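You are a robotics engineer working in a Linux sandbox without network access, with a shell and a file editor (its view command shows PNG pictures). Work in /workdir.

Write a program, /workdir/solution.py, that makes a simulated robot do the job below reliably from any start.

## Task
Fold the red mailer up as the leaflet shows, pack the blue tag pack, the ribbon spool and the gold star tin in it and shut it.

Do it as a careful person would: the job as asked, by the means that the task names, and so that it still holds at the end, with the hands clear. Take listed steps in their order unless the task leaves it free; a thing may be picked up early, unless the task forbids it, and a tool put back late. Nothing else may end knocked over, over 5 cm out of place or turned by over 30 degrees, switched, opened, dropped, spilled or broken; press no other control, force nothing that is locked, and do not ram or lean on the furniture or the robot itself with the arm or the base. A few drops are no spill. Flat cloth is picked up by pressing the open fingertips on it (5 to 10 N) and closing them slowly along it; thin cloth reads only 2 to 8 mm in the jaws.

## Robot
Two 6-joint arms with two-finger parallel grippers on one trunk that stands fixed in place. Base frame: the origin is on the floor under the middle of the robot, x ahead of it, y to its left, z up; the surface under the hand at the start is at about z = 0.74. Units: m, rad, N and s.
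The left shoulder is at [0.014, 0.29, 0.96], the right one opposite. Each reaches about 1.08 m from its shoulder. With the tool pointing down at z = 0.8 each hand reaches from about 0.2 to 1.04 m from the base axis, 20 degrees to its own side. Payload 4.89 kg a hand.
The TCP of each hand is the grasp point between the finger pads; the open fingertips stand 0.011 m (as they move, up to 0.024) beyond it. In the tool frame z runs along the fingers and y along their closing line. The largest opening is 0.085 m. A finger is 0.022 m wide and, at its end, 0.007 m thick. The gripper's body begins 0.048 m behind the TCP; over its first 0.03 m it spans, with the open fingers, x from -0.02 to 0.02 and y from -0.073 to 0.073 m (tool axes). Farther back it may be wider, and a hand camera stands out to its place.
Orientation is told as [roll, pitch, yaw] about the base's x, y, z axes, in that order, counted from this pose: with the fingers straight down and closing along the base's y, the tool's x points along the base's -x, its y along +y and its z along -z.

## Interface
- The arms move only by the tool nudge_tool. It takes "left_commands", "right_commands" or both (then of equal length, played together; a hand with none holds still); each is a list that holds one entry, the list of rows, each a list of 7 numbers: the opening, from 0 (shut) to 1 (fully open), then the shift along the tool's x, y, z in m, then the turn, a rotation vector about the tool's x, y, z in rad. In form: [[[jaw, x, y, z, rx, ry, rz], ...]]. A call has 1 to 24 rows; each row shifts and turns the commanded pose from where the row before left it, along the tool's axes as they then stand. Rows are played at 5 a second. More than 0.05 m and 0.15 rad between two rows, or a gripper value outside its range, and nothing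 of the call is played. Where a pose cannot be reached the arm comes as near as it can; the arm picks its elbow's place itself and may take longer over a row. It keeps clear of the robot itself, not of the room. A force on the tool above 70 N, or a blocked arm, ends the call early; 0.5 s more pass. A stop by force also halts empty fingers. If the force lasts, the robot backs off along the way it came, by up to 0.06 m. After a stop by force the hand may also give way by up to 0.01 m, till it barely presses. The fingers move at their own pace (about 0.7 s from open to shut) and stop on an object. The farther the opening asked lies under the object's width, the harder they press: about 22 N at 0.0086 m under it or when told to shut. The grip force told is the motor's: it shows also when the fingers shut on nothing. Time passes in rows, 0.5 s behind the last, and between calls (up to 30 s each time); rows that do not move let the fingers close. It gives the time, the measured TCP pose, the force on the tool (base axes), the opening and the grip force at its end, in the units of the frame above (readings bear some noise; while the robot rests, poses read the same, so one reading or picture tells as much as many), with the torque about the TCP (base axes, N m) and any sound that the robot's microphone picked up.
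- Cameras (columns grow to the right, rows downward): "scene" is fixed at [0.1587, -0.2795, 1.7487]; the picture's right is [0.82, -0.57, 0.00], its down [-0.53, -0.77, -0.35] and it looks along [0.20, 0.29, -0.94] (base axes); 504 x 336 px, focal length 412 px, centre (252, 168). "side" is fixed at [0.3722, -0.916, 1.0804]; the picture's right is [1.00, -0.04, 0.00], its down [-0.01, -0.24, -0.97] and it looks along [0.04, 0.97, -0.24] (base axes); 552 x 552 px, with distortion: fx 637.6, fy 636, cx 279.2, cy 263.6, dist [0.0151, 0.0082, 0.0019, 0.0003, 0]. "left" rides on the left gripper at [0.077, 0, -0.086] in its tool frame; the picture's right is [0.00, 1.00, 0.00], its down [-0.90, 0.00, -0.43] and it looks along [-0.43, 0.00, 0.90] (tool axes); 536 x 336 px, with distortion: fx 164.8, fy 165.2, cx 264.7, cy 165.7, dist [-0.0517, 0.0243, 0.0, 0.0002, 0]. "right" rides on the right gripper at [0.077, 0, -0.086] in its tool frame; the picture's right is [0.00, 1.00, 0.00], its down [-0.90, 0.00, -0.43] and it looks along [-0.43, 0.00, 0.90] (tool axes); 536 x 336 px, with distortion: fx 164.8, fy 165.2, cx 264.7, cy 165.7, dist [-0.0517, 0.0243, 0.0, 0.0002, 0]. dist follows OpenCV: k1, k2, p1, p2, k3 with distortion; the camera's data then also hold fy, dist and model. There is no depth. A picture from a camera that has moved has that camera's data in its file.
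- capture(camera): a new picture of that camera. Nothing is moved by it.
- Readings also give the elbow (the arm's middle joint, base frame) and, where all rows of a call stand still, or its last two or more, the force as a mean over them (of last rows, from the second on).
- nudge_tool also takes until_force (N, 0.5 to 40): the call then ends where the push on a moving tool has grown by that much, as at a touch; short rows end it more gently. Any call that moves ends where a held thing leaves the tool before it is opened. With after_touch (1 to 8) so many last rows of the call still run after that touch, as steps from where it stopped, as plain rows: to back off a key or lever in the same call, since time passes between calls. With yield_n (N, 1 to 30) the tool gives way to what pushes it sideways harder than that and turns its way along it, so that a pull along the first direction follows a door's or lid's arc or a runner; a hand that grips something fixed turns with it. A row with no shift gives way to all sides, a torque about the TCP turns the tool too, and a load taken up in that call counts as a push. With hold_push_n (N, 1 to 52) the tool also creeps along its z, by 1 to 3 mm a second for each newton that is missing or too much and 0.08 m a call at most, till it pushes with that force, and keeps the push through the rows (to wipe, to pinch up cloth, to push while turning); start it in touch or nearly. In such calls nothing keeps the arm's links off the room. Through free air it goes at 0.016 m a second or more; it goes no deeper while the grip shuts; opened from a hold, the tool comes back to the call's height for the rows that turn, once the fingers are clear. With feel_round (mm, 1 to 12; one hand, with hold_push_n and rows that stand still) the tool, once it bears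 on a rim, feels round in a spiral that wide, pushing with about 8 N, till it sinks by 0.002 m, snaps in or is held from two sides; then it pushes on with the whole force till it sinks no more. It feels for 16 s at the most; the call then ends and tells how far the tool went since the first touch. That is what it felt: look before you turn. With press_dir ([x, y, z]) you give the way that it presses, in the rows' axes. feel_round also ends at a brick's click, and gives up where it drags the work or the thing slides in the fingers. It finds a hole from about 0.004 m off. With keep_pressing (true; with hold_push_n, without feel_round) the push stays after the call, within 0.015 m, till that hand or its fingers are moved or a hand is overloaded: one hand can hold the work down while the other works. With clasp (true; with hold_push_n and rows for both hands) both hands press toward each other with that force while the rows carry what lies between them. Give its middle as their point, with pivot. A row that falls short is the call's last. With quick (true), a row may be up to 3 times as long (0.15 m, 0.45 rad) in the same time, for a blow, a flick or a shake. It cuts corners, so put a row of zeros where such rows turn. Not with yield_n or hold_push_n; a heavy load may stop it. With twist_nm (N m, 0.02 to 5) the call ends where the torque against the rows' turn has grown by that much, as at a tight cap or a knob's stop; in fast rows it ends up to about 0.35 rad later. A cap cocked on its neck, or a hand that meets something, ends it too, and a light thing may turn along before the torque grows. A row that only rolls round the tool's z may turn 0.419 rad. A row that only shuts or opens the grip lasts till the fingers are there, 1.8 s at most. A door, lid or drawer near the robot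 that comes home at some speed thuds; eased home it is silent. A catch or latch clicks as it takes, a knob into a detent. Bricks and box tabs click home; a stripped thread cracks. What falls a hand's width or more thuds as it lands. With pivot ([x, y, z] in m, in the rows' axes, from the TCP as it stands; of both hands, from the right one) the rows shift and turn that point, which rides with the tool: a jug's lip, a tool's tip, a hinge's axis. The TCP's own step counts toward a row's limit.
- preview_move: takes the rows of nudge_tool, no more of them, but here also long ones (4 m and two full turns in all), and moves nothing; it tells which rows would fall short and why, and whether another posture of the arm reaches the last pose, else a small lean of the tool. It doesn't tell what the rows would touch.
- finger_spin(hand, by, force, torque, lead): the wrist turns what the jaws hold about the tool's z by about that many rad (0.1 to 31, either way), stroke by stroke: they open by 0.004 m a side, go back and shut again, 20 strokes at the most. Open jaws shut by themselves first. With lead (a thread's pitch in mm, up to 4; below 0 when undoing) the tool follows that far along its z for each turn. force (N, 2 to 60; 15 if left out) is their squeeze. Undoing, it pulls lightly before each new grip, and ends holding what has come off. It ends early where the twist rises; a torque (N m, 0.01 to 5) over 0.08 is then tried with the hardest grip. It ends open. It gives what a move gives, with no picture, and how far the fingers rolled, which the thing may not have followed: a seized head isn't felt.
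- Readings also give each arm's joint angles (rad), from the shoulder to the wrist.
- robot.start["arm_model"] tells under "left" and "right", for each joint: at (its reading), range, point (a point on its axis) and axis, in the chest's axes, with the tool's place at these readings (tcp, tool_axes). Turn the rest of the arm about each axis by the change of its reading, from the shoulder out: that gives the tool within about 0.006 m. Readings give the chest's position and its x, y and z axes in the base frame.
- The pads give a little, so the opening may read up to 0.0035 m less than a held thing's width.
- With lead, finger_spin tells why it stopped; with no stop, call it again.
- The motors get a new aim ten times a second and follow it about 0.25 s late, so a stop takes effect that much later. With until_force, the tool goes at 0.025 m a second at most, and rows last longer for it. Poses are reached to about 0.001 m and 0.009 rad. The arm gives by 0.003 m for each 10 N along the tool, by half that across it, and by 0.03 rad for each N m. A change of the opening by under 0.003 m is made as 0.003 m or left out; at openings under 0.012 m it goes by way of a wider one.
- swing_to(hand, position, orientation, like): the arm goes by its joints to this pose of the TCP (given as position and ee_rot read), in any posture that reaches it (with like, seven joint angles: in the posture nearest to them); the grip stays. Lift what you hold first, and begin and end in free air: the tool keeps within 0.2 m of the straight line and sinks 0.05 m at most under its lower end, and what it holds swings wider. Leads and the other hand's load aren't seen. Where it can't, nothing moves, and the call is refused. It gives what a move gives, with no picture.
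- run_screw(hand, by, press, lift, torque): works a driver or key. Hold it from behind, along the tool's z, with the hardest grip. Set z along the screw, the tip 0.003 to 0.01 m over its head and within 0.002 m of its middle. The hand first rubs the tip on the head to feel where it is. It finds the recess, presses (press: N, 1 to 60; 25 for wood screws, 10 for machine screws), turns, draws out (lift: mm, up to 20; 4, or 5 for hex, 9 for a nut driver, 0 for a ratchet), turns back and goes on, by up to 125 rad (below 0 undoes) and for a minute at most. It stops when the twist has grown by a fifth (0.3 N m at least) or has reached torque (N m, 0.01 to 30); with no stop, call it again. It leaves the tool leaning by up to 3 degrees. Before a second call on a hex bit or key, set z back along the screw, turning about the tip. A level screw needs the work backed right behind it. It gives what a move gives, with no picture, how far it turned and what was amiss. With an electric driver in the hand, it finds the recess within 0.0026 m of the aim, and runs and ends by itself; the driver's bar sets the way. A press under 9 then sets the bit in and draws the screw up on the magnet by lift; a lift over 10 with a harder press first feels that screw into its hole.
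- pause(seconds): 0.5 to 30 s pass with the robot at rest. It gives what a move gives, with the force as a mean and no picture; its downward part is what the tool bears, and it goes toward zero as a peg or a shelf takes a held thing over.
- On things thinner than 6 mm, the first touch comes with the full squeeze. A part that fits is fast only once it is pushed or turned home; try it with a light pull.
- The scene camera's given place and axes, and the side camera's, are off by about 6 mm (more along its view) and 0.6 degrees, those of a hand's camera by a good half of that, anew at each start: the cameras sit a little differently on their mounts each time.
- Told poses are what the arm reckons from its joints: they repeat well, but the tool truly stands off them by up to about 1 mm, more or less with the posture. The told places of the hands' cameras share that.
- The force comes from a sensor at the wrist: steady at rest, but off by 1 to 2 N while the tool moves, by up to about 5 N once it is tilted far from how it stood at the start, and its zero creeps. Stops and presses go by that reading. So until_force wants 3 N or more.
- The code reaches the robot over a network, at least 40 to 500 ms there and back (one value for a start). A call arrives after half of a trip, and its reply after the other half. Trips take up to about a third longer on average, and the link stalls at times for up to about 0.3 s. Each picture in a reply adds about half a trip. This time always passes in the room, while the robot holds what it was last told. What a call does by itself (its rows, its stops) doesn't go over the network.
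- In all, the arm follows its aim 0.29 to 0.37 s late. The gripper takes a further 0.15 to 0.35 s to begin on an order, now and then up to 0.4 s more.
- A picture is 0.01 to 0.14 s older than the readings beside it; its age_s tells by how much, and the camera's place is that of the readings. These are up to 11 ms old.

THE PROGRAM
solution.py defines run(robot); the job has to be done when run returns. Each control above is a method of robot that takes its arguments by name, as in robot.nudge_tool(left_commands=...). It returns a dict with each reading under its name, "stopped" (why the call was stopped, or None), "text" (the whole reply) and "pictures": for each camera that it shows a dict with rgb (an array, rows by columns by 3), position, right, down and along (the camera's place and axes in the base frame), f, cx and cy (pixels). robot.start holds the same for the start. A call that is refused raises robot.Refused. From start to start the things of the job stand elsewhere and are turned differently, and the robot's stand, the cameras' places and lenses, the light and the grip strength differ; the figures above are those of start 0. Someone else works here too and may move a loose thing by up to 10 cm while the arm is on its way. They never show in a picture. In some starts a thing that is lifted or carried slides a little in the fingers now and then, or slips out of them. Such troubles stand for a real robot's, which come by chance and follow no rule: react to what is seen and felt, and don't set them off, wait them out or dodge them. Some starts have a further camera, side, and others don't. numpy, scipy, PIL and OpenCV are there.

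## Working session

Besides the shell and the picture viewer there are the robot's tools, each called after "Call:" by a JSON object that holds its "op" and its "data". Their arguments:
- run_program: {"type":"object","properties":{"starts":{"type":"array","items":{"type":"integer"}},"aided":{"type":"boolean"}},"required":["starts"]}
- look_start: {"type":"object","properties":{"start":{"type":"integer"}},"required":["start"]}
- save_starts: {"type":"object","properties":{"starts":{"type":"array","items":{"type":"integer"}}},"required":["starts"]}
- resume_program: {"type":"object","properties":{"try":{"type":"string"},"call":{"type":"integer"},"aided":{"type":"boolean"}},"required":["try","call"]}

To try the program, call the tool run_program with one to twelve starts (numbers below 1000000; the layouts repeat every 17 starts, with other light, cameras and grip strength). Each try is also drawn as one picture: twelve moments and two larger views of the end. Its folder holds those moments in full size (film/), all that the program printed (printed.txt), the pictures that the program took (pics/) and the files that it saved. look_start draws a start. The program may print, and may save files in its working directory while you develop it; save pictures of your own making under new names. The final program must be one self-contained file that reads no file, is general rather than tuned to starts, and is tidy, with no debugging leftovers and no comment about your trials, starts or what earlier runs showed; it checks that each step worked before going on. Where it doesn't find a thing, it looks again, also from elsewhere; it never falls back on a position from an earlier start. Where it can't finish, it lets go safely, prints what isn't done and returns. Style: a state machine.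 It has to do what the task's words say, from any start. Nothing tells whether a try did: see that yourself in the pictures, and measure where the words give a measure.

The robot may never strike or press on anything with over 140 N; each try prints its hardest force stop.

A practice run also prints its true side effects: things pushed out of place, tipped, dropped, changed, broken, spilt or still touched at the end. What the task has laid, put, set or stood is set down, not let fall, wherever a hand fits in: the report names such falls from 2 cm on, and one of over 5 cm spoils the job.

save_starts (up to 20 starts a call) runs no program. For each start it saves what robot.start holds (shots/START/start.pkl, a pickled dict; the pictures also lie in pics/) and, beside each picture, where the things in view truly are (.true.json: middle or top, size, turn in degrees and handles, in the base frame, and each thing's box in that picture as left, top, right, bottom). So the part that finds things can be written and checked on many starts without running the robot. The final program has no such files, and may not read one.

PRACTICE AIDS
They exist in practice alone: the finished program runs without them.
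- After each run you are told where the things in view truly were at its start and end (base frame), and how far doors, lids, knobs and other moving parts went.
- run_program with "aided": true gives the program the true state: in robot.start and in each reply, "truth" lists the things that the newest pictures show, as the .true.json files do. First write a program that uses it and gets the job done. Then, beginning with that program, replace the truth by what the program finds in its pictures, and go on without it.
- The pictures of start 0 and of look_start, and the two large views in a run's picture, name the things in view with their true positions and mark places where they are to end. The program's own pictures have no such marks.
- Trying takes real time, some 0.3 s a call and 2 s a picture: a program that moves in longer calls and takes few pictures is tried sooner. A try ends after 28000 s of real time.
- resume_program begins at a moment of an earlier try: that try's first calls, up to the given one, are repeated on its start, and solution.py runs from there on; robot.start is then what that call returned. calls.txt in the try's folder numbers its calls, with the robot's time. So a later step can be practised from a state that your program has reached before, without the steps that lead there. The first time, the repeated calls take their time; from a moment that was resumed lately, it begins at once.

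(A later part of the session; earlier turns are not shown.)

```bash
cd /workdir && wc -l dev/src/* && cat dev/src/00_head.py dev/src/10_model.py dev/src/30_arms.py dev/src/40_paths.py
```

```text
   71 dev/src/00_head.py
  117 dev/src/10_model.py
   72 dev/src/20_picture.py
  261 dev/src/21_eyes.py
  161 dev/src/30_arms.py
  121 dev/src/40_paths.py
  186 dev/src/50_bench.py
  501 dev/src/60_job.py
 1490 total
"""Fold a roll-end mailer, pack three goods in it and shut it, with two arms.

Lengths are in mm, angles in degrees, heights above the table.  Moves are laid out in the
mailer's frame: origin under the middle of its floor, X to its right, Y toward its lid, Z up.
A side is +1 (right) or -1 (left) and names both a hand and a half of the mailer.
"""
import re
from collections import Counter, namedtuple

import cv2
import numpy as np
from scipy import ndimage
from scipy.spatial.transform import Rotation

TABLE = np.array([0.0, 0.0, 740.0])
TABLE_DEPTH, TABLE_WIDTH, REACH = 800, 1200, 920
X, Y, Z = np.eye(3)
RIGHT, LEFT = 1, -1
HAND = {RIGHT: 'right', LEFT: 'left'}
FRONT, BACK = -1, 1
WALL = {FRONT: 'front wall', BACK: 'back wall'}


class Setback(Exception):
    """A step did not do what it should; the state machine decides how to go on."""


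def expect(condition, trouble):
    if not condition:
        raise Setback(trouble)


# ------------------------------------------------------------------------------ geometry

def vec(*values):
    return np.array(values, float)


def sin(angle):
    return np.sin(np.radians(angle))


def cos(angle):
    return np.cos(np.radians(angle))


def wrap(angle, period=360):
    return (angle + period / 2) % period - period / 2


def turn(axis, angle):
    """The rotation about a unit axis."""
    x, y, z = axis
    cross = np.array([[0, -z, y], [z, 0, -x], [-y, x, 0]])
    return np.eye(3) + sin(angle) * cross + (1 - cos(angle)) * cross @ cross


def unit(vector):
    return vector / np.linalg.norm(vector, axis=-1, keepdims=True)


def outline(corners, spacing):
    """Points along a closed polygon, and the polygon's direction at each."""
    points, directions = [], []
    for a, b in zip(corners, np.roll(corners, -1, axis=0)):
        count = int(np.ceil(np.linalg.norm(b - a) / spacing))
        points += [a + (b - a) * k / count for k in range(count)]
        directions += [unit(b - a)] * count
    return np.array(points), np.array(directions)


# ---------------------------------------------------------------------------- the mailer

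HALF_CARD = 1.5
DEPTH, LID, FLAP = 73.0, 119.6, 66.0
WALL_Y, EAR_X, SIDE_X, INNER_X, WING_X = 61.5, 89.9, 93.5, 173.7, 82.0
FRONT_HEIGHT, INNER_HEIGHT = 72.4, 69.6
LID_HINGE = vec(0, WALL_Y, DEPTH + HALF_CARD)


class Panel:
    """A flat piece of the blank; it folds up from its parent about a hinge."""

    def __init__(self, parent, hinge, outward, corners):
        corners = np.array([(x, y, HALF_CARD) for x, y in corners])
        if np.cross(corners, np.roll(corners, -1, axis=0))[:, 2].sum() < 0:
            corners = corners[::-1]
        self.parent = parent
        self.hinge = vec(*hinge, HALF_CARD)
        self.axis = np.cross(outward, Z)
        self.border = outline(corners, 25)[0]
        points, directions = outline(corners, 5)
        self.points, self.directions = points + 2 * directions, directions


def part(side, name):
    return f'{HAND[side]} {name}'


def ear_name(side, end):
    return part(side, 'front ear' if end == FRONT else 'back ear')


def cut_blank():
    def both(half):
        return half + [(-x, y) for x, y in reversed(half)]

    def strip(x0, x1, y):
        return [(x0, -y), (x1, -y), (x1, y), (x0, y)]

    panels = {
        'floor': Panel(None, (0, 0), Y, both([(93.5, -61.5), (93.5, 61.5)])),
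        'front wall': Panel('floor', (0, -WALL_Y), -Y, both(
            [(89.9, -61.5), (89.9, -133.9), (11, -133.9), (8, -126), (3, -123)])),
        'back wall': Panel('floor', (0, WALL_Y), Y, both([(89.9, 61.5), (89.9, 134.5)])),
        'lid': Panel('back wall', (0, 134.5), Y, both([(82, 134.5), (82, 254.1)])),
        'flap': Panel('lid', (0, 254.1), Y, both(
            [(77, 254.1), (77, 303), (74, 312), (68, 318), (60, 320.1)])),
    }
    ear = [(89.9, 64.5), (141, 64.5), (146.5, 71), (146.5, 116), (122, 130.5), (89.9, 130.5)]
    wing = [(82, 136.5), (90, 138.5), (106, 145.5), (120, 156), (133, 169), (146, 189),
            (146, 224.5), (82, 247.5)]
    inner = [(INNER_X, -58), (243.3, -55.5), (243.3, 55.5), (INNER_X, 58)]
    for side in HAND:
        def add(name, parent, x, corners):
            panels[name] = Panel(parent, (side * x, 0), side * X,
                                 [(side * u, v) for u, v in corners])
        for end in WALL:
            add(ear_name(side, end), WALL[end], EAR_X, [(x, end * y) for x, y in ear])
        add(part(side, 'wing'), 'lid', WING_X, wing)
        add(part(side, 'outer'), 'floor', SIDE_X, strip(SIDE_X, 166.4, 62.5))
        add(part(side, 'rim'), part(side, 'outer'), 166.4, strip(166.4, INNER_X, 59))
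        add(part(side, 'inner'), part(side, 'rim'), INNER_X, inner)
    return panels


PANELS = cut_blank()
PLACE = ('x', 'y', 'yaw')


def flat_blank(x, y, yaw):
    """A shape: the mailer's place and the angle of every fold."""
    return dict(dict.fromkeys(PANELS, 0.0), x=x, y=y, yaw=yaw)


def frame_of(shape):
    return turn(Z, shape['yaw']), vec(shape['x'], shape['y'], 0)


def unfold(shape):
    """For each panel, the rotation and shift that take it from the blank to its place."""
    poses = {None: frame_of(shape)}
    for name, panel in PANELS.items():
        axes, origin = poses[panel.parent]
        folded = axes @ turn(panel.axis, shape[name])
        poses[name] = folded, origin + (axes - folded) @ panel.hinge
    del poses[None]
    return poses


# ----------------------------------------------------------------------------- the goods

THICKNESS, BOARD = 16.0, 8.0


class Good:
    """A flat thing to pack: gripped across its width, set down at spot with a leaning hand."""

    def __init__(self, name, colour, width, length, spot, lean):
        self.name, self.colour, self.width, self.length = name, colour, width, length
        self.spot, self.lean = vec(*spot, 2 * HALF_CARD), lean
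        self.grip = (3 + 11 * sin(lean)) * Z
        self.round = width == length
        if self.round:
            corners = [(cos(a), sin(a), 0) for a in range(0, 360, 8)]
        else:
            corners = [(1, -1, 0), (1, 1, 0), (-1, 1, 0), (-1, -1, 0)]
        points, directions = outline(np.array(corners) * vec(width, length, 0) / 2, 4)
        self.points, self.normals = points + 1.8 * directions, np.cross(directions, Z)


PACK = Good('blue tag pack', 'blue', 45, 75, (-16, 4), 5)
SPOOL = Good('ribbon spool', 'white', 54, 54, (18, 29), 18)
TIN = Good('gold star tin', 'gold', 50, 50, (18, -25), 0)
GOODS = {good.name: good for good in (PACK, SPOOL, TIN)}
PACK_ASIDE = -47.0


# -------------------------------------------------------------------------------- moving

Pose = namedtuple('Pose', 'tip axes gap', defaults=(None, None))
OPEN = 85.0
HANGING = np.diag([-1.0, 1.0, -1.0])


def overhang(gap):
    """How far the fingertips stand beyond the TCP."""
    return np.sqrt(57.5 ** 2 - (gap / 2 - 5.7) ** 2) - 33


def pointing(along, camera):
    """Tool axes with the fingers along one direction and the camera toward another."""
    z = unit(along)
    x = unit(camera - z * (camera @ z))
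    return np.stack([x, np.cross(z, x), z], axis=1)


def leaning(side, outward, forward=0, camera=-Y):
    """Tool axes of a hanging hand whose wrist leans to its own side and to the front."""
    return turn(X, forward) @ pointing(-side * sin(outward) * X - cos(outward) * Z, camera)


def rows_between(poses):
    rows = []
    for a, b in zip(poses, poses[1:]):
        shift = (b.tip - overhang(b.gap) * b.axes[:, 2]) - (a.tip - overhang(a.gap) * a.axes[:, 2])
        twist = Rotation.from_matrix(a.axes.T @ b.axes).as_rotvec()
        rows.append(vec(np.clip(b.gap / OPEN, 0, 1), *(shift @ a.axes / 1000), *twist).tolist())
    return [rows]


class Arms:
    """Moves the fingertips through poses in a chosen frame; None in a pose means unchanged."""

    def __init__(self, robot):
        self.robot, self.reading = robot, robot.start
        self.frame = np.eye(3), np.zeros(3)
        self.aim = {side: Pose(None, None, min(self.width(side), OPEN)) for side in HAND}
        self.clicks = 0
        for side in HAND:
            self.rebase(side)

    def call(self, tool, **arguments):
        try:
            return getattr(self.robot, tool)(**arguments)
        except self.robot.Refused as refusal:
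            raise Setback(f'{tool} was refused: {refusal}') from None

    def picture(self, camera):
        return Picture(camera, self.call('capture', camera=camera)['pictures'][camera])

    def wait(self, seconds):
        self.reading = self.call('pause', seconds=seconds)

    def read(self, side, name):
        return np.array(self.reading[f'{HAND[side]}_{name}'], float)

    def shoulder(self, side):
        """Where the arm's upright first axis stands."""
        start = self.robot.start
        return 1000 * np.add(start['arm_model'][HAND[side]]['point'][0], start['chest position'])[:2]

    def width(self, side):
        return 1000 * self.read(side, 'grip_width')

    def force(self, side):
        return self.read(side, 'contact_force') @ self.frame[0]

    def rebase(self, side):
        """Counts the next move from where the hand really is."""
        axes = Rotation.from_euler('xyz', self.read(side, 'ee_rot')).as_matrix() @ HANGING
        gap = self.aim[side].gap
        tcp = 1000 * self.read(side, 'position') - TABLE
        self.aim[side] = Pose(tcp + overhang(gap) * axes[:, 2], axes, gap)

    def pose(self, side):
        (axes, origin), aim = self.frame, self.aim[side]
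        return Pose((aim.tip - origin) @ axes, axes.T @ aim.axes, aim.gap)

    def plan(self, paths, step):
        """Cuts the hands' paths into equal numbers of short steps in the table's frame."""
        axes, origin = self.frame
        steps = {side: [self.aim[side]] for side in paths}
        for goals in zip(*paths.values()):
            legs, count = [], 1
            for side, goal in zip(paths, goals):
                start = steps[side][-1]
                shift = axes @ goal.tip + origin - start.tip
                twist = np.zeros(3) if goal.axes is None else Rotation.from_matrix(
                    start.axes.T @ axes @ goal.axes).as_rotvec()
                widen = 0 if goal.gap is None else goal.gap - start.gap
                legs.append((side, start, shift, twist, widen))
                count = max(count, (np.linalg.norm(shift) + abs(widen) / 7) / step,
                            np.linalg.norm(twist) / 0.141)
            count = int(np.ceil(count))
            for side, start, shift, twist, widen in legs:
                for share in np.arange(1, count + 1) / count:
                    turned = start.axes @ Rotation.from_rotvec(share * twist).as_matrix()
                    steps[side].append(
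                        Pose(start.tip + share * shift, turned, start.gap + share * widen))
        return steps

    def move_both(self, paths, step=40, laden=False, **options):
        """Plays the paths together and tells whether a touch ended them."""
        steps = self.plan(paths, step)
        done, count = 0, len(next(iter(steps.values()))) - 1
        while done < count:
            batch = {side: [self.aim[side], *steps[side][done + 1:done + 25]] for side in steps}
            self.reading = self.call('nudge_tool', **options, **{
                f'{HAND[side]}_commands': rows_between(poses) for side, poses in batch.items()})
            stop, text = self.reading['stopped'] or '', self.reading['text']
            self.clicks += text.count('click')
            short = 'out of reach' in text
            for side, poses in batch.items():
                self.aim[side] = poses[-1]
                if stop or short or 'hold_push_n' in options:
                    self.rebase(side)
            expect(not short, 'a pose is out of reach')
            if 'held thing left' in stop and not laden:
                done += max(1, int(re.search(r'row (\d+)', stop)[1]) - 1)
            elif 'as much as was asked' in stop:
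                return True
            else:
                expect(not stop, stop)
                done += 24
        return False

    def move(self, side, poses, **options):
        return self.move_both({side: poses}, **options)

    def glide_both(self, paths, **options):
        """A move that ends at rest in free air."""
        self.move_both({side: [*poses, poses[-1]] for side, poses in paths.items()}, **options)
        for side in paths:
            self.rebase(side)

    def glide(self, side, poses, **options):
        self.glide_both({side: poses}, **options)

    def grip(self, side, gap, rows=4):
        """Opens or shuts the fingers where they are."""
        self.move(side, [self.pose(side)._replace(gap=gap)] * rows)

    def press(self, side, force, rows, gap=None, **options):
        """Presses straight down with a force."""
        here = self.pose(side)
        self.move(side, [Pose(here.tip, None, gap)] * rows, hold_push_n=force,
                  press_dir=(-Z @ here.axes).tolist(), **options)

    def reaches(self, side, poses):
        steps = self.plan({side: poses}, 40)[side]
        steps = [steps[k] for k in np.linspace(0, len(steps) - 1, 13).round().astype(int)]
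        try:
            reply = self.call('preview_move', **{f'{HAND[side]}_commands': rows_between(steps)})
        except Setback:
            return False
        return 'would fall short' not in reply['text']


# --------------------------------------------------------------------------------- paths

SIDE_GRIP_Y = -18.0


def parked(side):
    """Clear of the mailer, with the camera on it."""
    return Pose(vec(side * 170, -50, 200), leaning(side, 30, 8), 0)


class Edge:
    """A flat panel's free edge, worked with the inner face of the outer finger."""

    TILT = 10

    def __init__(self, hinge, outward, length, camera, lean=0):
        self.hinge, self.outward, self.length = vec(*hinge, HALF_CARD), outward, length
        upright = pointing(-sin(self.TILT) * outward - cos(self.TILT) * Z, camera)
        self.axes = turn(outward, lean) @ upright
        self.across = turn(outward, lean) @ (cos(self.TILT) * outward - sin(self.TILT) * Z)

    def point(self, angle, radius, under=0.0):
        along = cos(angle) * self.outward + sin(angle) * Z
        normal = sin(angle) * self.outward - cos(angle) * Z
        return self.hinge + radius * along + under * normal

    def finger(self, point, gap):
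        return Pose(point - self.across * gap / 2, self.axes, gap)


def pinching(hinge, outward, angle, radius, camera, gap=0):
    """Fingers over the end of a panel that stands at an angle to the table."""
    along = cos(angle) * outward + sin(angle) * Z
    return Pose(hinge + radius * along, pointing(-along, camera), gap)


def carrying_lid(edge, angle):
    """The flap pinched, with the back wall and the lid raised in one line."""
    ridge = vec(edge.hinge[0], WALL_Y, HALF_CARD) + 193.6 * vec(0, cos(angle), sin(angle))
    pose = pinching(ridge, Y, 90 - edge.TILT + 0.35 * angle, 44, X)
    return pose._replace(axes=turn(X, 0.35 * angle) @ edge.axes)


def carrying_side(side, angle, inner, radius=32, gap=0):
    """The inner wall pinched, with the outer wall raised."""
    rim = vec(side * SIDE_X, SIDE_GRIP_Y, HALF_CARD) + 79.5 * vec(side * cos(angle), 0, sin(angle))
    return pinching(rim, side * X, inner, radius, -Y, gap)


def poking(root, side, inward, angle, radius, axes, clear=0):
    """Shut fingers on the outer face of a tab that swings about an upright hinge."""
    normal = side * sin(angle) * X - cos(angle) * inward
    reach = HALF_CARD + 11 * abs(normal[1]) + 3 * abs(normal[0]) + clear
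    along = side * cos(angle) * X + sin(angle) * inward
    return Pose(root + radius * along + reach * normal, axes, 0)


def poking_ear(side, end, angle, clear=0):
    wall = np.interp(angle, (60, 150), (88, 82))
    root = vec(side * EAR_X, end * (WALL_Y + 11 * cos(wall)), HALF_CARD + 11 * sin(wall))
    inward = vec(0, -end * sin(wall), cos(wall))
    return poking(root, side, inward, angle, 42, leaning(side, 47), clear)


def poking_wing(side, angle, clear=0):
    radius = np.interp(angle, (0, 60, 150), (50, 48, 44))
    root = vec(side * WING_X, WALL_Y, 125)
    axes = leaning(side, 54, np.interp(angle, (60, 150), (0, 13)))
    return poking(root, side, -Y, angle, radius, axes, clear)


def straddling_side(side, outer, inner, forward=0):
    """One fingertip at each of two points (x, z) of the section through a side wall."""
    (x, z), (dx, dz) = (vec(*outer) + inner) / 2, vec(*outer) - inner
    dz /= cos(forward)
    return Pose(vec(side * x, 0.8 * forward, z + 11 * sin(forward)),
                leaning(side, np.degrees(np.arctan2(-dz, dx)), forward), np.hypot(dx, dz))


def rolling(side, angle, radius, height, forward=25):
    """One finger backs the outer wall; the other turns the inner wall down from upright."""
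    rim = np.interp(angle, (0, 130, 180), (0, 14, 60))
    contact = (vec(SIDE_X - 7.3 * sin(rim), 74.4 + 7.3 * cos(rim))
               + radius * vec(-sin(angle), cos(angle)) + HALF_CARD * vec(cos(angle), sin(angle)))
    return straddling_side(side, (96, height), contact, forward)


def on_lid(lid, along, inward):
    """A point (y, z) given along the lid from its hinge and inward from its plane."""
    return LID_HINGE[1:] + along * vec(-sin(lid), cos(lid)) - inward * vec(cos(lid), sin(lid))


def on_flap(lid, flap, radius, off=HALF_CARD):
    return on_lid(lid, LID + radius * cos(flap) + off * sin(flap),
                  radius * sin(flap) - off * cos(flap))


def straddling_lid(side, back, front, outward=20):
    """One fingertip at each of two points (y, z) of the section through the lid."""
    span = back - front
    tilt = np.degrees(np.arctan2(span[1], span[0]))
    tip = vec(side * 10, *(back + front) / 2) + 11 * sin(outward) * turn(X, tilt)[:, 2]
    return Pose(tip, leaning(side, outward, tilt, side * X), np.hypot(*span))


def bending_flap(side, lid, flap):
    front = on_flap(lid, flap, np.interp(flap, (50, 107), (54, 42)),
                    HALF_CARD + 7 * max(0, cos(flap)))
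    return straddling_lid(side, front + 54 * vec(cos(lid), sin(lid)), front)


def lowering_lid(side, lid, flap, behind, radius):
    """One finger lowers the lid, the other keeps the flap turned in."""
    return straddling_lid(side, on_lid(lid, LID - behind, -HALF_CARD), on_flap(lid, flap, radius))


def pressing_lid(side, lid, behind, span):
    back = on_lid(lid, LID - behind, -HALF_CARD)
    return straddling_lid(side, back, back - span)
```

```bash
cd /workdir && cat dev/src/50_bench.py
```

```text
# ---------------------------------------------------------------------------- basic skills

class Bench:
    """What is known of the mailer, and the skills that several states share."""

    def __init__(self, robot):
        self.arms, self.eyes = Arms(robot), Eyes()
        self.shape = None
        self.loose = set()
        self.holder = None
        self.attempt = 0

    def pictures(self, cameras=('scene', 'left', 'right')):
        return [self.arms.picture(camera) for camera in cameras]

    def adopt(self, shape):
        self.shape, self.arms.frame = shape, frame_of(shape)

    def look(self, folds=None, cameras=('scene', 'left', 'right')):
        """Measures the mailer; folds maps each changed fold to (lowest, expected, highest)."""
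        folds = folds or {}
        self.loose |= set(folds)
        guess = dict(self.shape, **{name: span[1] for name, span in folds.items()})
        ranges = {name: span[::2] for name, span in folds.items()}
        for roam in (False, True):
            pictures = self.pictures(('scene', 'left', 'right') if roam else cameras)
            shape = self.eyes.settle(pictures, guess, ranges, roam)
            shape, doubt = self.eyes.refine(pictures, shape, sorted(self.loose))
            if self.eyes.agreement(pictures, shape) > 0.6 and max(doubt[k] for k in PLACE) < 2:
                return self.adopt(shape)
        raise Setback('the mailer does not look as it should')

    def park(self, *sides):
        for side in sides:
            tip = self.arms.pose(side).tip
            if np.linalg.norm(tip - parked(side).tip) > 8:
                self.arms.glide(side, [Pose(vec(*tip[:2], max(tip[2], 130))), parked(side)])

    def pin(self, side, spot, axes, force=30, height=2 * HALF_CARD):
        """Holds the mailer down with shut fingers until that hand moves again."""
        low = height + 3 + 7 * np.hypot(*axes[:2, 2])
        self.arms.glide(side, [Pose(vec(*spot, height + 16), axes, 0), Pose(vec(*spot, low))])
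        self.arms.press(side, force, 4, keep_pressing=True)
        self.holder = side, 'pin'
        expect(self.arms.force(side)[2] > force / 2, 'the holding hand bears on nothing')

    def unpin(self):
        """Takes the holding hand off the mailer and returns its side."""
        (side, way), self.holder = self.holder, None
        here = self.arms.pose(side)
        if way == 'astride':
            self.arms.grip(side, 30)
            self.arms.glide(side, [Pose(here.tip - 30 * here.axes[:, 2])])
            self.arms.glide(side, [Pose(here.tip - 110 * here.axes[:, 2])])
        else:
            self.arms.glide(side, [Pose(here.tip + 32 * Z)], step=16)
        if way == 'floor':
            self.arms.glide(side, [Pose(vec(0, -30, 60)), Pose(vec(side * 150, -35, 140))])
        return side

    def clear(self):
        if self.holder:
            self.unpin()
        self.park(LEFT, RIGHT)

    def hold(self, side, way):
        """One hand holds the mailer in the named way, the other waits and looks."""
        if self.holder == (side, way):
            return
        self.clear()
        if way == 'strip':
            self.pin(side, (side * 160, 0), leaning(side, 32), 35)
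        elif way == 'floor':
            self.arms.glide(side, [Pose(vec(side * 150, -38, 140), leaning(side, 40)),
                                   Pose(vec(0, -35, 60))])
            self.pin(side, (0, 12), leaning(side, 40))
        elif way == 'inside':
            axes = leaning(side, 15, camera=side * X)
            self.arms.glide(side, [Pose(vec(side * 46, -10, 130), axes),
                                   Pose(vec(side * 46, -8, 40))])
            self.pin(side, (side * 46, -8), axes)
        elif way == 'rim':
            axes = leaning(side, 24, camera=side * X)
            self.arms.glide(side, [Pose(vec(side * 130, -30, 125), axes)])
            self.pin(side, (side * 97, -15), axes, 35, 74)
        else:
            self.sit_astride(side)
        self.holder = side, way
        self.look(cameras=('left', 'right'))

    def sit_astride(self, side):
        """Grips a finished side wall and presses on its rim with the palm."""
        axes = leaning(side, 0, 27)
        self.arms.glide(side, [Pose(vec(side * 90, -3, 21) - back * axes[:, 2], axes, 30)
                               for back in (110, 4)])
        self.arms.press(side, 10, 6)
        self.arms.grip(side, 0, 6)
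        self.arms.press(side, 25, 4, keep_pressing=True)
        expect(6 < self.arms.width(side) < 15, 'the side wall is not between the fingers')

    def touch_table(self, side, edge, gap):
        """Sets a fingertip on the table beside an edge and returns its height there."""
        arms, foot = self.arms, edge.point(0, edge.length + 7, HALF_CARD)

        def at(outward, height):
            return edge.finger(foot + outward * edge.outward + height * Z, gap)

        for _ in range(2):
            touched = arms.move(side, [at(0, -4)], step=4, until_force=3)
            level = arms.pose(side).tip[2] + edge.across[2] * gap / 2
            if touched and level < 4:
                return level
            print('  something lies beside the edge; sweeping it aside')
            arms.glide(side, [at(0, 32), at(-32, 32), at(-32, 6)], step=20)
            arms.glide(side, [at(8, 6), at(0, 6)], step=8)
        raise Setback('no free table beside the edge')

    def crease(self, side, edge):
        """Pushes against a flat panel's edge and lifts it by friction until its crease gives."""
        arms, gap = self.arms, 25.5
        arms.glide(side, [edge.finger(edge.point(0, edge.length + 7) + 28 * Z, gap)])
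        idle = arms.force(side)
        level = self.touch_table(side, edge, gap)

        def at(angle, push, sink=0.0):
            point = edge.point(angle, edge.length - push) + (level - HALF_CARD - sink) * Z
            return edge.finger(point, gap)

        arms.move(side, [at(0, push, 1) for push in (-3, 0, 3, 6, 6, 6, 6)])
        missing = 14 + self.attempt - (arms.force(side) - idle) @ edge.outward
        push = 6 + np.clip(missing / 1.5, 0.5, 8)
        arms.move(side, [at(0, push, 1)] * 3 + [
            at(a, push, 0.5) for a in (1, 2.5, 4.5, 7, 10, 14, 18, 23, 28, 34, 40, 46, 52, 58)])
        held = np.linalg.norm(arms.force(side) - idle) > 4
        arms.glide(side, [at(a, push) for a in (50, 40, 32)] + [at(30, -12)])
        expect(held, 'the edge slipped off the finger')

    def push_up(self, side, edge, angle, depth):
        """Gets a finger under a creased panel and pushes it up."""
        gap = 42.5
        beside = edge.point(0, edge.length + 8)
        path = [edge.finger(beside + height * Z, gap) for height in (25, 5)]
        for a in [*range(15, angle, 8), angle]:
            deep = np.interp(a, (15, 40, 80), (10, 12, depth)) * edge.axes[:, 2]
            path.append(edge.finger(edge.point(a, edge.length, HALF_CARD) + deep, gap))
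        self.arms.move(side, path)

    def take_edge(self, side, edge):
        """Pushes a creased panel nearly upright and pinches it."""
        self.push_up(side, edge, 80, 22)
        point = edge.point(80, edge.length - 22)
        self.arms.move(side, [Pose(point - (gap / 2 - HALF_CARD) * edge.across, None, gap)
                              for gap in (34, 25.5, 17, 8.5)] + [Pose(point, None, 0)] * 5)
        self.expect_card(side)

    def expect_card(self, side):
        expect(1.5 < self.arms.width(side) < 6, 'the card is not between the fingers')

    def withdraw(self, side):
        """Frees a hand from whatever it was doing and takes it up, round the lid if need be."""
        arms = self.arms
        arms.rebase(side)
        here, width = arms.pose(side), arms.width(side)
        if here.tip[2] > 150 and here.tip[1] < -20:
            return
        if width > 1:
            arms.grip(side, min(OPEN, width + 16))
        arms.glide(side, [Pose(here.tip - 25 * here.axes[:, 2] + 20 * Z)], step=15)
        x, y, z = arms.pose(side).tip
        if y > 40:
            arms.glide(side, [Pose(vec(x, y, max(z, 110))),
                              Pose(vec(side * 190, y, max(z, 150)), leaning(side, 20)),
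                              Pose(vec(side * 190, -40, max(z, 150)))])

    def let_go(self):
        """Gets both hands clear after a setback, the working hand first."""
        holder = self.holder[0] if self.holder else None
        for side in sorted(HAND, key=lambda side: side == holder):
            try:
                if side == holder:
                    self.unpin()
                else:
                    self.withdraw(side)
                self.park(side)
            except Setback as setback:
                print(f'  the {HAND[side]} hand could not get clear: {setback}')
```

```bash
cd /workdir && cat dev/src/60_job.py
```

```text
# --------------------------------------------------------------------- the state machine

class Job(Bench):
    """Each state does one step, checks it and returns the next state with its arguments."""

    ATTEMPTS = 4

    def __init__(self, robot):
        super().__init__(robot)
        self.visits = Counter()
        self.overview = []
        self.route = []
        self.goods = {}
        self.packed = []

    def run(self, state=('search',)):
        while state:
            self.attempt = self.visits[state]
            self.visits[state] += 1
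            label = ' '.join([state[0].replace('_', ' ')] + [HAND.get(a, a) for a in state[1:]])
            if self.attempt == self.ATTEMPTS:
                self.let_go()
                print(f'Not done: "{label}" and the steps after it.')
                return
            print(label)
            try:
                state = self.step(state)
            except Setback as setback:
                print(f'  setback: {setback}')
                self.let_go()
        print('The mailer is folded, packed and shut.')

    def step(self, state):
        return getattr(self, state[0])(*state[1:])

    def face(self, x, y):
        """Lays the next moves out around a point of the table, square to the robot."""
        self.arms.frame = turn(Z, -90), vec(np.clip(x, 540, 700), np.clip(y, -150, 250), 0)

    def spot_goods(self, pictures):
        """Notes where the unpacked goods are and returns the names of those in sight."""
        seen = {}
        for name in GOODS.keys() - self.packed:
            foot, score = self.eyes.find_good(pictures, GOODS[name])
            if score > 0.1:
                seen[name] = foot
        self.goods.update(seen)
        return seen.keys()

    def search(self):
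        """Finds the flat blank, from new viewpoints if need be."""
        if self.attempt:
            self.face(560, (100, 250, -150)[self.attempt - 1])
            self.arms.glide_both({side: [parked(side)] for side in HAND})
            pictures = self.pictures()
        else:
            self.face(560, 100)
            pictures = [Picture(*item) for item in self.arms.robot.start['pictures'].items()
                        if item[0] != 'side']
        self.overview = pictures
        self.shape = self.eyes.find_blank(pictures)
        self.spot_goods(pictures)
        expect(self.eyes.agreement(pictures, self.shape) > 0.5, 'no flat blank in sight')
        return 'survey',

    def survey(self):
        """Views the blank from several poses, which also calibrates the cameras."""
        axes, origin = frame_of(self.shape)
        self.face(*(origin + 100 * axes[:, 1])[:2])
        pictures = []
        for view in (lambda side: Pose(vec(side * 160, -30, 230), leaning(side, 28, 0, side * X), 0),
                     lambda side: Pose(vec(side * 170, -40, 150), leaning(side, 10), 0),
                     parked):
            self.arms.glide_both({side: [view(side)] for side in HAND})
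            pictures += self.pictures(('left', 'right'))
        pictures += self.pictures(('scene',))
        self.shape = self.eyes.find_blank(pictures[-3:])
        shape, doubt = self.eyes.refine(pictures, self.shape, [], learn=True)
        expect(min(self.eyes.agreement([p], shape) for p in pictures[:-1]) > 0.7
               and max(doubt.values()) < 2, 'the views of the blank disagree')
        self.adopt(shape)
        self.spot_goods(pictures[2:])
        self.route = self.eyes.find_route(pictures + self.overview, shape, self.goods.values(),
                                          self.arms.shoulder(LEFT))
        return 'raise_lid',

    def choose_flap_edge(self):
        """The hand that reaches the flap's edge, that edge, and the other hand's tool axes."""
        for x, lean in ((15, 0), (50, 12)):
            for side in (LEFT, RIGHT):
                edge = Edge((side * x, WALL_Y + DEPTH + LID), Y, FLAP, side * X, side * lean)
                if self.arms.reaches(side, [edge.finger(edge.point(0, FLAP + 20) + z * Z, 25.5)
                                            for z in (150, 0)]):
                    return side, edge, leaning(-side, 42 - lean, 2 * lean)
        raise Setback('the flap is out of reach')

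    def raise_lid(self):
        """Lifts the lid by its flap, slides the blank to the work place, creases the back wall."""
        arms = self.arms
        if self.attempt:
            self.look({'back wall': (0, 0, 100), 'flap': (0, 0, 60)})
            if self.shape['back wall'] > 60:
                return 'slide',
        side, edge, bracing = self.choose_flap_edge()
        arms.glide_both({-side: [Pose(vec(-side * 20, 185, 120), bracing, 0)],
                         side: [Pose(vec(side * 60, 270, 150), edge.axes, 25.5)]})
        self.look()
        self.pin(-side, (-side * 20, 185), bracing)
        if self.shape['flap'] < 15:
            self.crease(side, edge)
        self.take_edge(side, edge)
        self.unpin()
        self.pin(-side, (-side * 20, 20), bracing, 20)
        arms.move(side, [carrying_lid(edge, a) for a in range(4, 61, 7)])
        self.expect_card(side)
        if side == LEFT:
            self.follow_route()
        arms.move(side, [carrying_lid(edge, a) for a in (50, 40, 32)])
        self.unpin()
        self.pin(-side, (-side * 160, 0), leaning(-side, 32), 35)
        self.holder = -side, 'strip'
        arms.move(side, [carrying_lid(edge, a) for a in (*range(40, 132, 7), 131, 131)])
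        self.expect_card(side)
        arms.wait(3)
        arms.move(side, [carrying_lid(edge, a) for a in range(123, 76, -8)])
        arms.grip(side, 42)
        here = arms.pose(side)
        arms.glide(side, [Pose(here.tip - 50 * here.axes[:, 2]), Pose(vec(side * 170, -20, 280))])
        self.park(side)
        self.look({'back wall': (0, 72, 100), 'flap': (-10, 12, 60)})
        expect(self.shape['back wall'] > 60, 'the back wall did not stay up')
        return 'slide',

    def slide(self):
        """Slides the mailer to the work place by its side strips, unless it is there already."""
        if self.route:
            self.clear()
            for side in HAND:
                self.pin(side, (side * 150, 0), leaning(side, 32), 18)
            self.follow_route()
            self.arms.glide_both({side: [Pose(self.arms.pose(side).tip + 32 * Z)] for side in HAND})
            self.holder = None
            self.clear()
            self.look()
        return 'set_wall', 'back wall'

    def follow_route(self):
        """Both hands take the mailer along from place to place."""
        while self.route:
            shape = dict(self.shape, **dict(zip(PLACE, self.route.pop(0))))
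            (axes, origin), target = self.arms.frame, frame_of(shape)[1]
            shift, swing = (target - origin) @ axes, wrap(shape['yaw'] - self.shape['yaw'])
            count = int(np.linalg.norm(shift) / 15 + abs(swing) / 4) + 2
            moves = [(turn(Z, k * swing), k * shift) for k in np.arange(1, count + 1) / count]
            poses = {side: self.arms.pose(side) for side in HAND}
            self.arms.move_both({
                side: [Pose(spin @ pose.tip + step, spin @ pose.axes) for spin, step in moves]
                for side, pose in poses.items()})
            self.adopt(shape)

    def set_wall(self, wall):
        """Bends the back or front wall far over, so that it springs back to upright."""
        end = BACK if wall == WALL[BACK] else FRONT
        side, arms = LEFT if end == BACK else RIGHT, self.arms
        self.hold(-side, 'strip')
        if end == BACK:
            x, behind = 15, WALL_Y + 75 + 193 * max(0, cos(self.shape[wall]))
            way_in = [(215, -20, 150), (215, behind, 130), (x, behind, 125), (x, 110, 100)]
            way_out = [(x, 90, 100), (x, 140, 130), (215, 140, 140), (215, -20, 160)]
        else:
            x = 35
            way_in = [(170, -150, 150), (x, -150, 90), (x, -145, 45), (x, -110, 45)]
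            way_out = [(x, -80, 64), (x, -85, 110), (150, -90, 150)]

        def at(angle):
            return Pose(vec(side * x, end * (WALL_Y + 6 + 60 * cos(angle)),
                            HALF_CARD + 60 * sin(angle)))

        axes = leaning(side, 0, 0, side * X)
        way_in, way_out = ([Pose(vec(*point) * (side, 1, 1), axes, 0) for point in way]
                           for way in (way_in, way_out))
        arms.glide(side, way_in[:-1])
        arms.move(side, way_in[-1:], step=20)
        arms.move(side, [at(a) for a in (*range(92, 135, 7),
                                         *np.linspace(136, 168 + 2 * self.attempt, 18))], step=15)
        arms.wait(4)
        arms.glide(side, [at(a) for a in range(160, 90, -10)] + way_out)
        self.park(side)
        self.look({wall: (40, 93, 110), **{ear_name(s, end): (-70, -38, 10) for s in HAND}})
        expect(self.shape[wall] > 87, f'the {wall} leans out')
        return ('raise_front',) if end == BACK else ('fold_ears', RIGHT)

    def raise_front(self):
        """Creases the front wall and pushes it up."""
        side, arms = RIGHT, self.arms
        if self.attempt:
            self.look({'front wall': (0, 0, 80)})
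        self.hold(-side, 'floor')
        edge = Edge((side * 35, -WALL_Y), -Y, FRONT_HEIGHT, side * X)
        arms.glide(side, [Pose(vec(side * 190, -150, 150), edge.axes, 25.5),
                          Pose(vec(side * 35, -150, 90))])
        if self.shape['front wall'] < 15:
            self.crease(side, edge)
        self.push_up(side, edge, 104, 12)
        tip = arms.pose(side).tip
        arms.glide(side, [Pose(tip - 35 * Y), Pose(tip + vec(0, -45, 50)),
                          Pose(vec(side * 150, -90, 150))])
        self.park(side)
        self.look({'front wall': (0, 58, 80)})
        expect(self.shape['front wall'] > 40, 'the front wall did not stay up')
        return 'set_wall', 'front wall'

    def fold_ears(self, side):
        """Turns both ears of one side in, past square for their spring."""
        arms = self.arms
        self.hold(-side, 'inside')
        for end in (BACK, FRONT):
            arms.glide(side, [Pose(vec(side * 172, end * 20, 95), leaning(side, 35)),
                              Pose(vec(side * 172, end * 130, 55)),
                              Pose(vec(side * 118, end * 130, 14), leaning(side, 47))])
            arms.move(side, [poking_ear(side, end, a) for a in (*range(-20, 146, 11), 152)], step=15)
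            arms.wait(4)
            arms.glide(side, [poking_ear(side, end, a) for a in (135, 115, 95, 75)]
                       + [Pose(poking_ear(side, end, 75).tip + vec(side * 45, 0, 25))])
        self.park(side)
        ears = [ear_name(side, end) for end in WALL]
        self.look(dict.fromkeys(ears, (-50, 88, 110)))
        expect(min(self.shape[ear] for ear in ears) > 60, 'an ear sticks out')
        return ('fold_ears', LEFT) if side == RIGHT else ('raise_side', LEFT)

    def raise_side(self, side):
        """Creases the inner wall, then lifts the outer wall by it."""
        arms, outer, inner = self.arms, part(side, 'outer'), part(side, 'inner')
        if self.attempt:
            self.look({outer: (0, 0, 70), inner: (0, 0, 70)})
        self.hold(-side, 'inside')
        if self.shape[outer] < 25:
            edge = Edge((side * INNER_X, SIDE_GRIP_Y), side * X, INNER_HEIGHT, -Y)
            arms.glide(side, [Pose(vec(side * 235, -20, 100), edge.axes, 25.5)])
            if self.shape[inner] < 15:
                self.crease(side, edge)
            self.take_edge(side, edge)
            arms.move(side, [carrying_side(side, a, 80 + a / 8) for a in (*range(16, 87, 7), 86, 86)])
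            self.expect_card(side)
            arms.glide(side, [carrying_side(side, *pose) for pose in (
                (86, 90, 32, 21), (86, 90, 32, 21), (70, 85, 45, 25), (55, 80, 60, 25),
                (45, 70, 85, 30))], step=15)
            self.park(side)
            self.look({outer: (0, 42, 70), inner: (0, 26, 70)})
            expect(self.shape[outer] > 25, 'the outer wall did not stay up')
        return 'roll_side', side

    def roll_side(self, side):
        """Rolls the inner wall over the ears and presses its tabs into the floor's slots."""
        arms = self.arms
        outer, rim, inner = (part(side, name) for name in ('outer', 'rim', 'inner'))
        self.hold(-side, 'inside')
        x = (SIDE_X + 80 * cos(self.shape[outer])
             + INNER_HEIGHT * cos(self.shape[outer] + self.shape[inner]) + 22)
        arms.glide(side, [straddling_side(side, (x + 56, z), (x, z + 28)) for z in (120, 52)])
        arms.move(side, [straddling_side(side, (182, 38), (135, 78)),
                         straddling_side(side, (137, 36), (100, 88))], step=15)
        arms.move(side, [straddling_side(side, (116, 47), (80, 98)),
                         rolling(side, 50, 42, 60, 0)], step=10)
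        arms.move(side, [rolling(side, angle, 42, height, forward) for angle, height, forward in (
            (65, 60, 5), (80, 59, 11), (95, 57, 17), (110, 53, 22), (122, 49, 25))])
        arms.move(side, [rolling(side, *pose) for pose in (
            (135, 45, 44), (141, 46, 41), (147, 47, 38), (152, 48, 35), (157, 49, 33),
            (161, 50, 30), (165, 51, 28), (168, 52, 26), (171, 53, 24))])
        arms.move(side, [Pose(vec(side * 90, 20, z), leaning(side, 0, 25), 13.6)
                         for z in (26, 26, 26, 20)])
        arms.clicks = 0
        arms.press(side, 15, 6)
        for _ in range(3):
            arms.grip(side, 0, 5)
            arms.press(side, 45, 6)
            arms.press(side, 45, 8, gap=17)
            if arms.clicks:
                break
        tip = arms.pose(side).tip
        arms.glide(side, [Pose(tip + 30 * Z, None, 30)])
        arms.glide(side, [Pose(tip + 110 * Z)])
        self.park(side)
        self.look({outer: (30, 90, 95), rim: (0, 90, 95), inner: (20, 90, 130)})
        expect(self.shape[outer] > 80, 'the side wall sprang open')
        locked = {outer, rim, inner, *(ear_name(side, end) for end in WALL)}
        self.shape.update(dict.fromkeys(locked, 90.0))
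        self.loose -= locked
        return ('raise_side', RIGHT) if side == LEFT else ('pack', PACK.name)

    def pack(self, name):
        """Picks one good up and sets it down on the mailer's floor."""
        good, arms = GOODS[name], self.arms
        self.clear()
        self.look()
        try:
            side = self.approach(good)
            self.pick(side, good)
        finally:
            arms.frame = frame_of(self.shape)
        self.set_down(side, good)
        if good is PACK:
            self.push_aside(side)
        self.find_packed(side, good)
        self.packed.append(name)
        left = [other for other in GOODS if other not in self.packed]
        return ('pack', left[0]) if left else ('fold_wing', LEFT)

    def find_packed(self, side, good):
        """Looks into the mailer and returns where the good lies on its floor."""
        self.arms.glide(side, [Pose(vec(0, -20, 135), leaning(side, 0), OPEN)])
        (axes, origin), pictures = self.arms.frame, self.pictures((HAND[side],))
        near, score = self.eyes.find_good(pictures, good, origin[:2] - 130, origin[:2] + 130)
        foot, _, _ = self.eyes.fit_good(pictures, good, near, [2 * HALF_CARD])
        place = (foot - origin) @ axes
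        expect(score > 0.1 and np.all(np.abs(place[:2]) < (SIDE_X, WALL_Y)),
               f'the {good.name} is not in the mailer')
        return place

    def look_for(self, good):
        """Looks down where the good was last seen, then all round the mailer."""
        axes, origin = frame_of(self.shape)
        spots = [(330, -120), (-330, -120), (0, -170), (400, -20), (-400, -20)]
        if good.name in self.goods:
            seen = (self.goods[good.name] - origin) @ axes
            spots.insert(0, np.clip(seen[:2], (-400, -180), (400, -20)))
        for x, y in spots:
            side = RIGHT if x > -40 else LEFT
            path = [Pose(vec(x, y, 200), leaning(side, 0), OPEN)]
            if self.arms.reaches(side, path):
                self.arms.glide(side, path)
                pictures = self.pictures((HAND[side], 'scene'))
                if good.name in self.spot_goods(pictures):
                    return self.eyes.fit_good(pictures, good, self.goods[good.name], [BOARD])
                self.park(side)
        raise Setback(f'the {good.name} is not in sight')

    def approach(self, good):
        """Hovers over a good until a close picture shows it right under the fingers."""
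        foot, yaw, _ = self.look_for(good)
        side = None
        for _ in range(4):
            side, heading = self.choose_grasp(good, foot, yaw, side)
            self.park(-side)
            self.arms.glide(side, self.way_to(side, good, foot, heading)[:-1])
            aimed, pictures = foot, self.pictures(('scene', HAND[side]))
            near, score = self.eyes.find_good(pictures, good, foot[:2] - 180, foot[:2] + 180)
            expect(score > 0.1, f'the {good.name} is not in sight')
            foot, yaw, _ = self.eyes.fit_good(pictures[1:], good, near, [0, BOARD])
            twist = 0 if good.round else wrap(yaw - heading, 180)
            if np.linalg.norm((foot - aimed)[:2]) < 15 and abs(twist) < 15:
                self.arms.frame = turn(Z, heading + twist), foot
                return side
        raise Setback(f'the {good.name} does not stay in one place')

    def way_to(self, side, good, foot, heading):
        """From above, to a hover over a good and on to its grip; in the mailer's frame."""
        axes, origin = frame_of(self.shape)
        tool = turn(Z, wrap(heading - self.shape['yaw'])) @ leaning(side, 0, good.lean)
        grip = (foot - origin) @ axes + good.grip
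        tip = self.arms.pose(side).tip
        return [Pose(vec(*tip[:2], max(tip[2], 130))), Pose(grip + 125 * Z, tool, OPEN),
                Pose(grip + 60 * Z), Pose(grip)]

    def choose_grasp(self, good, foot, yaw, side):
        """The hand and heading that reach a good with most room for the fingers."""
        axes, origin = frame_of(self.shape)

        def awkwardness(heading):
            ends = np.outer((1, -1), turn(Z, heading)[:, 0])
            cost = abs(wrap(heading - self.shape['yaw'])) / 90
            for name, other in self.goods.items():
                if name != good.name and name not in self.packed:
                    gaps = np.linalg.norm(foot + ends * (good.width / 2 + 16) - other, axis=1)
                    cost += np.maximum(GOODS[name].length / 2 + 10 - gaps, 0).sum()
            outside = np.abs((foot + 70 * ends - origin) @ axes)[:, :2] - (95, 63)
            return cost + np.maximum(20 - outside.max(axis=1), 0).sum()

        headings = self.shape['yaw'] + np.arange(0, 360, 30) if good.round else (yaw, yaw + 180)
        near = RIGHT if (foot - origin) @ axes[:, 0] > 0 else LEFT
        for hand in [side] if side else (near, -near):
            for heading in sorted(headings, key=awkwardness):
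                if self.arms.reaches(hand, self.way_to(hand, good, foot, heading)):
                    return hand, heading
        raise Setback(f'the {good.name} is out of reach')

    def pick(self, side, good):
        arms, axes = self.arms, leaning(side, 0, good.lean)
        arms.glide(side, [Pose(vec(0, 0, z), axes, good.width + 18) for z in (50, 26)])
        expect(not arms.move(side, [Pose(good.grip)], step=5, until_force=6),
               f'a finger came down on the {good.name}')
        arms.grip(side, good.width - 10, 6)
        self.expect_good(side, good)
        arms.glide(side, [Pose(vec(0, 0, 25)), Pose(vec(0, 0, 105))], step=20, laden=True)
        self.expect_good(side, good)

    def expect_good(self, side, good):
        expect(-5 < self.arms.width(side) - good.width < 5, f'the {good.name} is not in the hand')

    def set_down(self, side, good):
        """Lowers a good till it touches the floor, further forward if it meets another good."""
        arms, axes = self.arms, leaning(side, 0, good.lean)

        def above(height, forward=0):
            return Pose(good.spot + good.grip - forward * Y - axes[:, 2] * height / cos(good.lean))

        arms.glide(side, [Pose(vec(side * 215, -40, 110), axes), above(100)], laden=True)
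        for forward in (0, 3, 6):
            arms.glide(side, [above(22, forward)], laden=True)
            self.expect_good(side, good)
            arms.move(side, [above(-5, forward)], step=4, until_force=4, laden=True)
            if arms.pose(side).tip[2] < above(12).tip[2]:
                break
        arms.grip(side, good.width + 6, 5)
        arms.glide(side, [above(28 if good is PACK else 100, forward)], step=20)

    def push_aside(self, side):
        """Slides the tag pack toward the left wall to make room for the round goods."""
        arms, (x, y, floor) = self.arms, PACK.spot
        reach = PACK.width / 2 + 12
        arms.glide(side, [Pose(vec(x + reach + 6, y, 32), None, 0)] * 4
                   + [Pose(vec(x + reach + 6, y, floor + 5))])
        arms.move(side, [Pose(vec(PACK_ASIDE + reach, y, floor + 5))], step=6)
        arms.glide(side, [Pose(vec(0, y, 20)), Pose(vec(0, -8, 110))])

    def fold_wing(self, side):
        """Folds a wing of the lid nearly flat, so that it springs back to square."""
        arms, wing = self.arms, part(side, 'wing')
        self.hold(-side, 'astride')
        arms.glide(side, [Pose(vec(side * 162, 95, 200), leaning(side, 38)),
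                          poking_wing(side, 0, 14)])
        arms.move(side, [poking_wing(side, a)
                         for a in (0, 8, 16, 24, 32, *range(45, 151, 15), 160, 168, 174)])
        arms.wait(5)
        arms.glide(side, [poking_wing(side, a) for a in (155, 135, 115, 95, 75)]
                   + [Pose(poking_wing(side, 75).tip + vec(side * 35, -30, 50))])
        self.park(side)
        self.look({wing: (0, 95, 115)})
        expect(self.shape[wing] > 86, 'the wing stands too wide')
        return ('fold_wing', RIGHT) if side == LEFT else ('bend_flap',)

    def bend_flap(self):
        """Bends the flap square by a pinch; its spring has to hold the lid shut later."""
        side, arms = RIGHT, self.arms
        self.hold(-side, 'rim')
        start = self.shape['flap']

        def at(angle, gap=0, radius=44):
            ridge = LID_HINGE + vec(side * 20, 0, LID)
            return pinching(ridge, Y, 90 + angle, radius, -side * X, gap)

        over = at(start, 60, 90)
        arms.glide(side, [over._replace(tip=vec(side * 150, 20, 285)), over, at(start, 60)])
        arms.move(side, [at(start, gap) for gap in (42, 25, 8, 0, 0, 0, 0)])
        self.expect_card(side)
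        arms.move(side, [at(a) for a in (*np.linspace(start, 88, 7), 88, 88, 88)])
        arms.glide(side, [at(a) for a in (75, 62, 52)] + [at(52, 34)] * 4
                   + [at(46, 34, 95), Pose(vec(side * 170, -30, 270))])
        self.park(side)
        self.look({'flap': (0, 45, 70)})
        expect(self.shape['flap'] > 32, 'the flap did not stay bent')
        return 'shut_lid',

    def shut_lid(self):
        """Lowers the lid with the flap held in, so that it passes inside the front wall."""
        side, arms = RIGHT, self.arms
        if self.attempt:
            self.look({'lid': (0, 0, 92), 'flap': (20, 55, 110)})
        self.hold(-side, 'rim')
        lid = self.shape['lid']
        first = bending_flap(side, lid, 25)
        arms.glide(side, [Pose(vec(side * 170, -30, 285)),
                          first._replace(tip=vec(*first.tip[:2], 285)), first])
        arms.move(side, [bending_flap(side, lid, a) for a in (40, 55, 70, 80, 90, 99, 107)])
        arms.move(side, [lowering_lid(side, a, 108, 15, 40) for a in range(2, 23, 4) if a > lid]
                  + [Pose(arms.pose(side).tip)] * (lid >= 22))
        jammed = arms.move(side, [lowering_lid(side, *pose) for pose in (
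            (28, 110, 20, 39), (34, 112, 25, 38), (40, 114, 30, 37), (46, 115, 35, 36),
            (52, 116, 40, 34), (56, 116, 42, 32), (60, 116, 44, 30), (64, 114, 45, 28),
            (68, 110, 45, 26)) if pose[0] > lid], until_force=14)
        expect(not jammed, 'the lid jams')
        arms.move(side, [pressing_lid(side, a, behind, span) for a, behind, span in (
            (69, 45, (55, 5)), (72, 40, (60, 0)), (76, 35, (60, -5)), (80, 30, (60, -8)),
            (85, 25, (60, -10)))])
        arms.move(side, [pressing_lid(side, a, 25, (60, -10)) for a in range(88, 97, 2)],
                  until_force=15)
        arms.wait(8)
        tip = arms.pose(side).tip
        arms.glide(side, [Pose(tip + 40 * Z), Pose(tip + vec(side * 100, 0, 100))])
        return 'inspect',

    def inspect(self):
        """With the hands clear, the lid has to stay down."""
        self.clear()
        self.arms.wait(5)
        self.look({'lid': (0, 90, 92), 'flap': (20, 90, 110)})
        return None if self.shape['lid'] > 85 else ('shut_lid',)


def run(robot):
    Job(robot).run()
```

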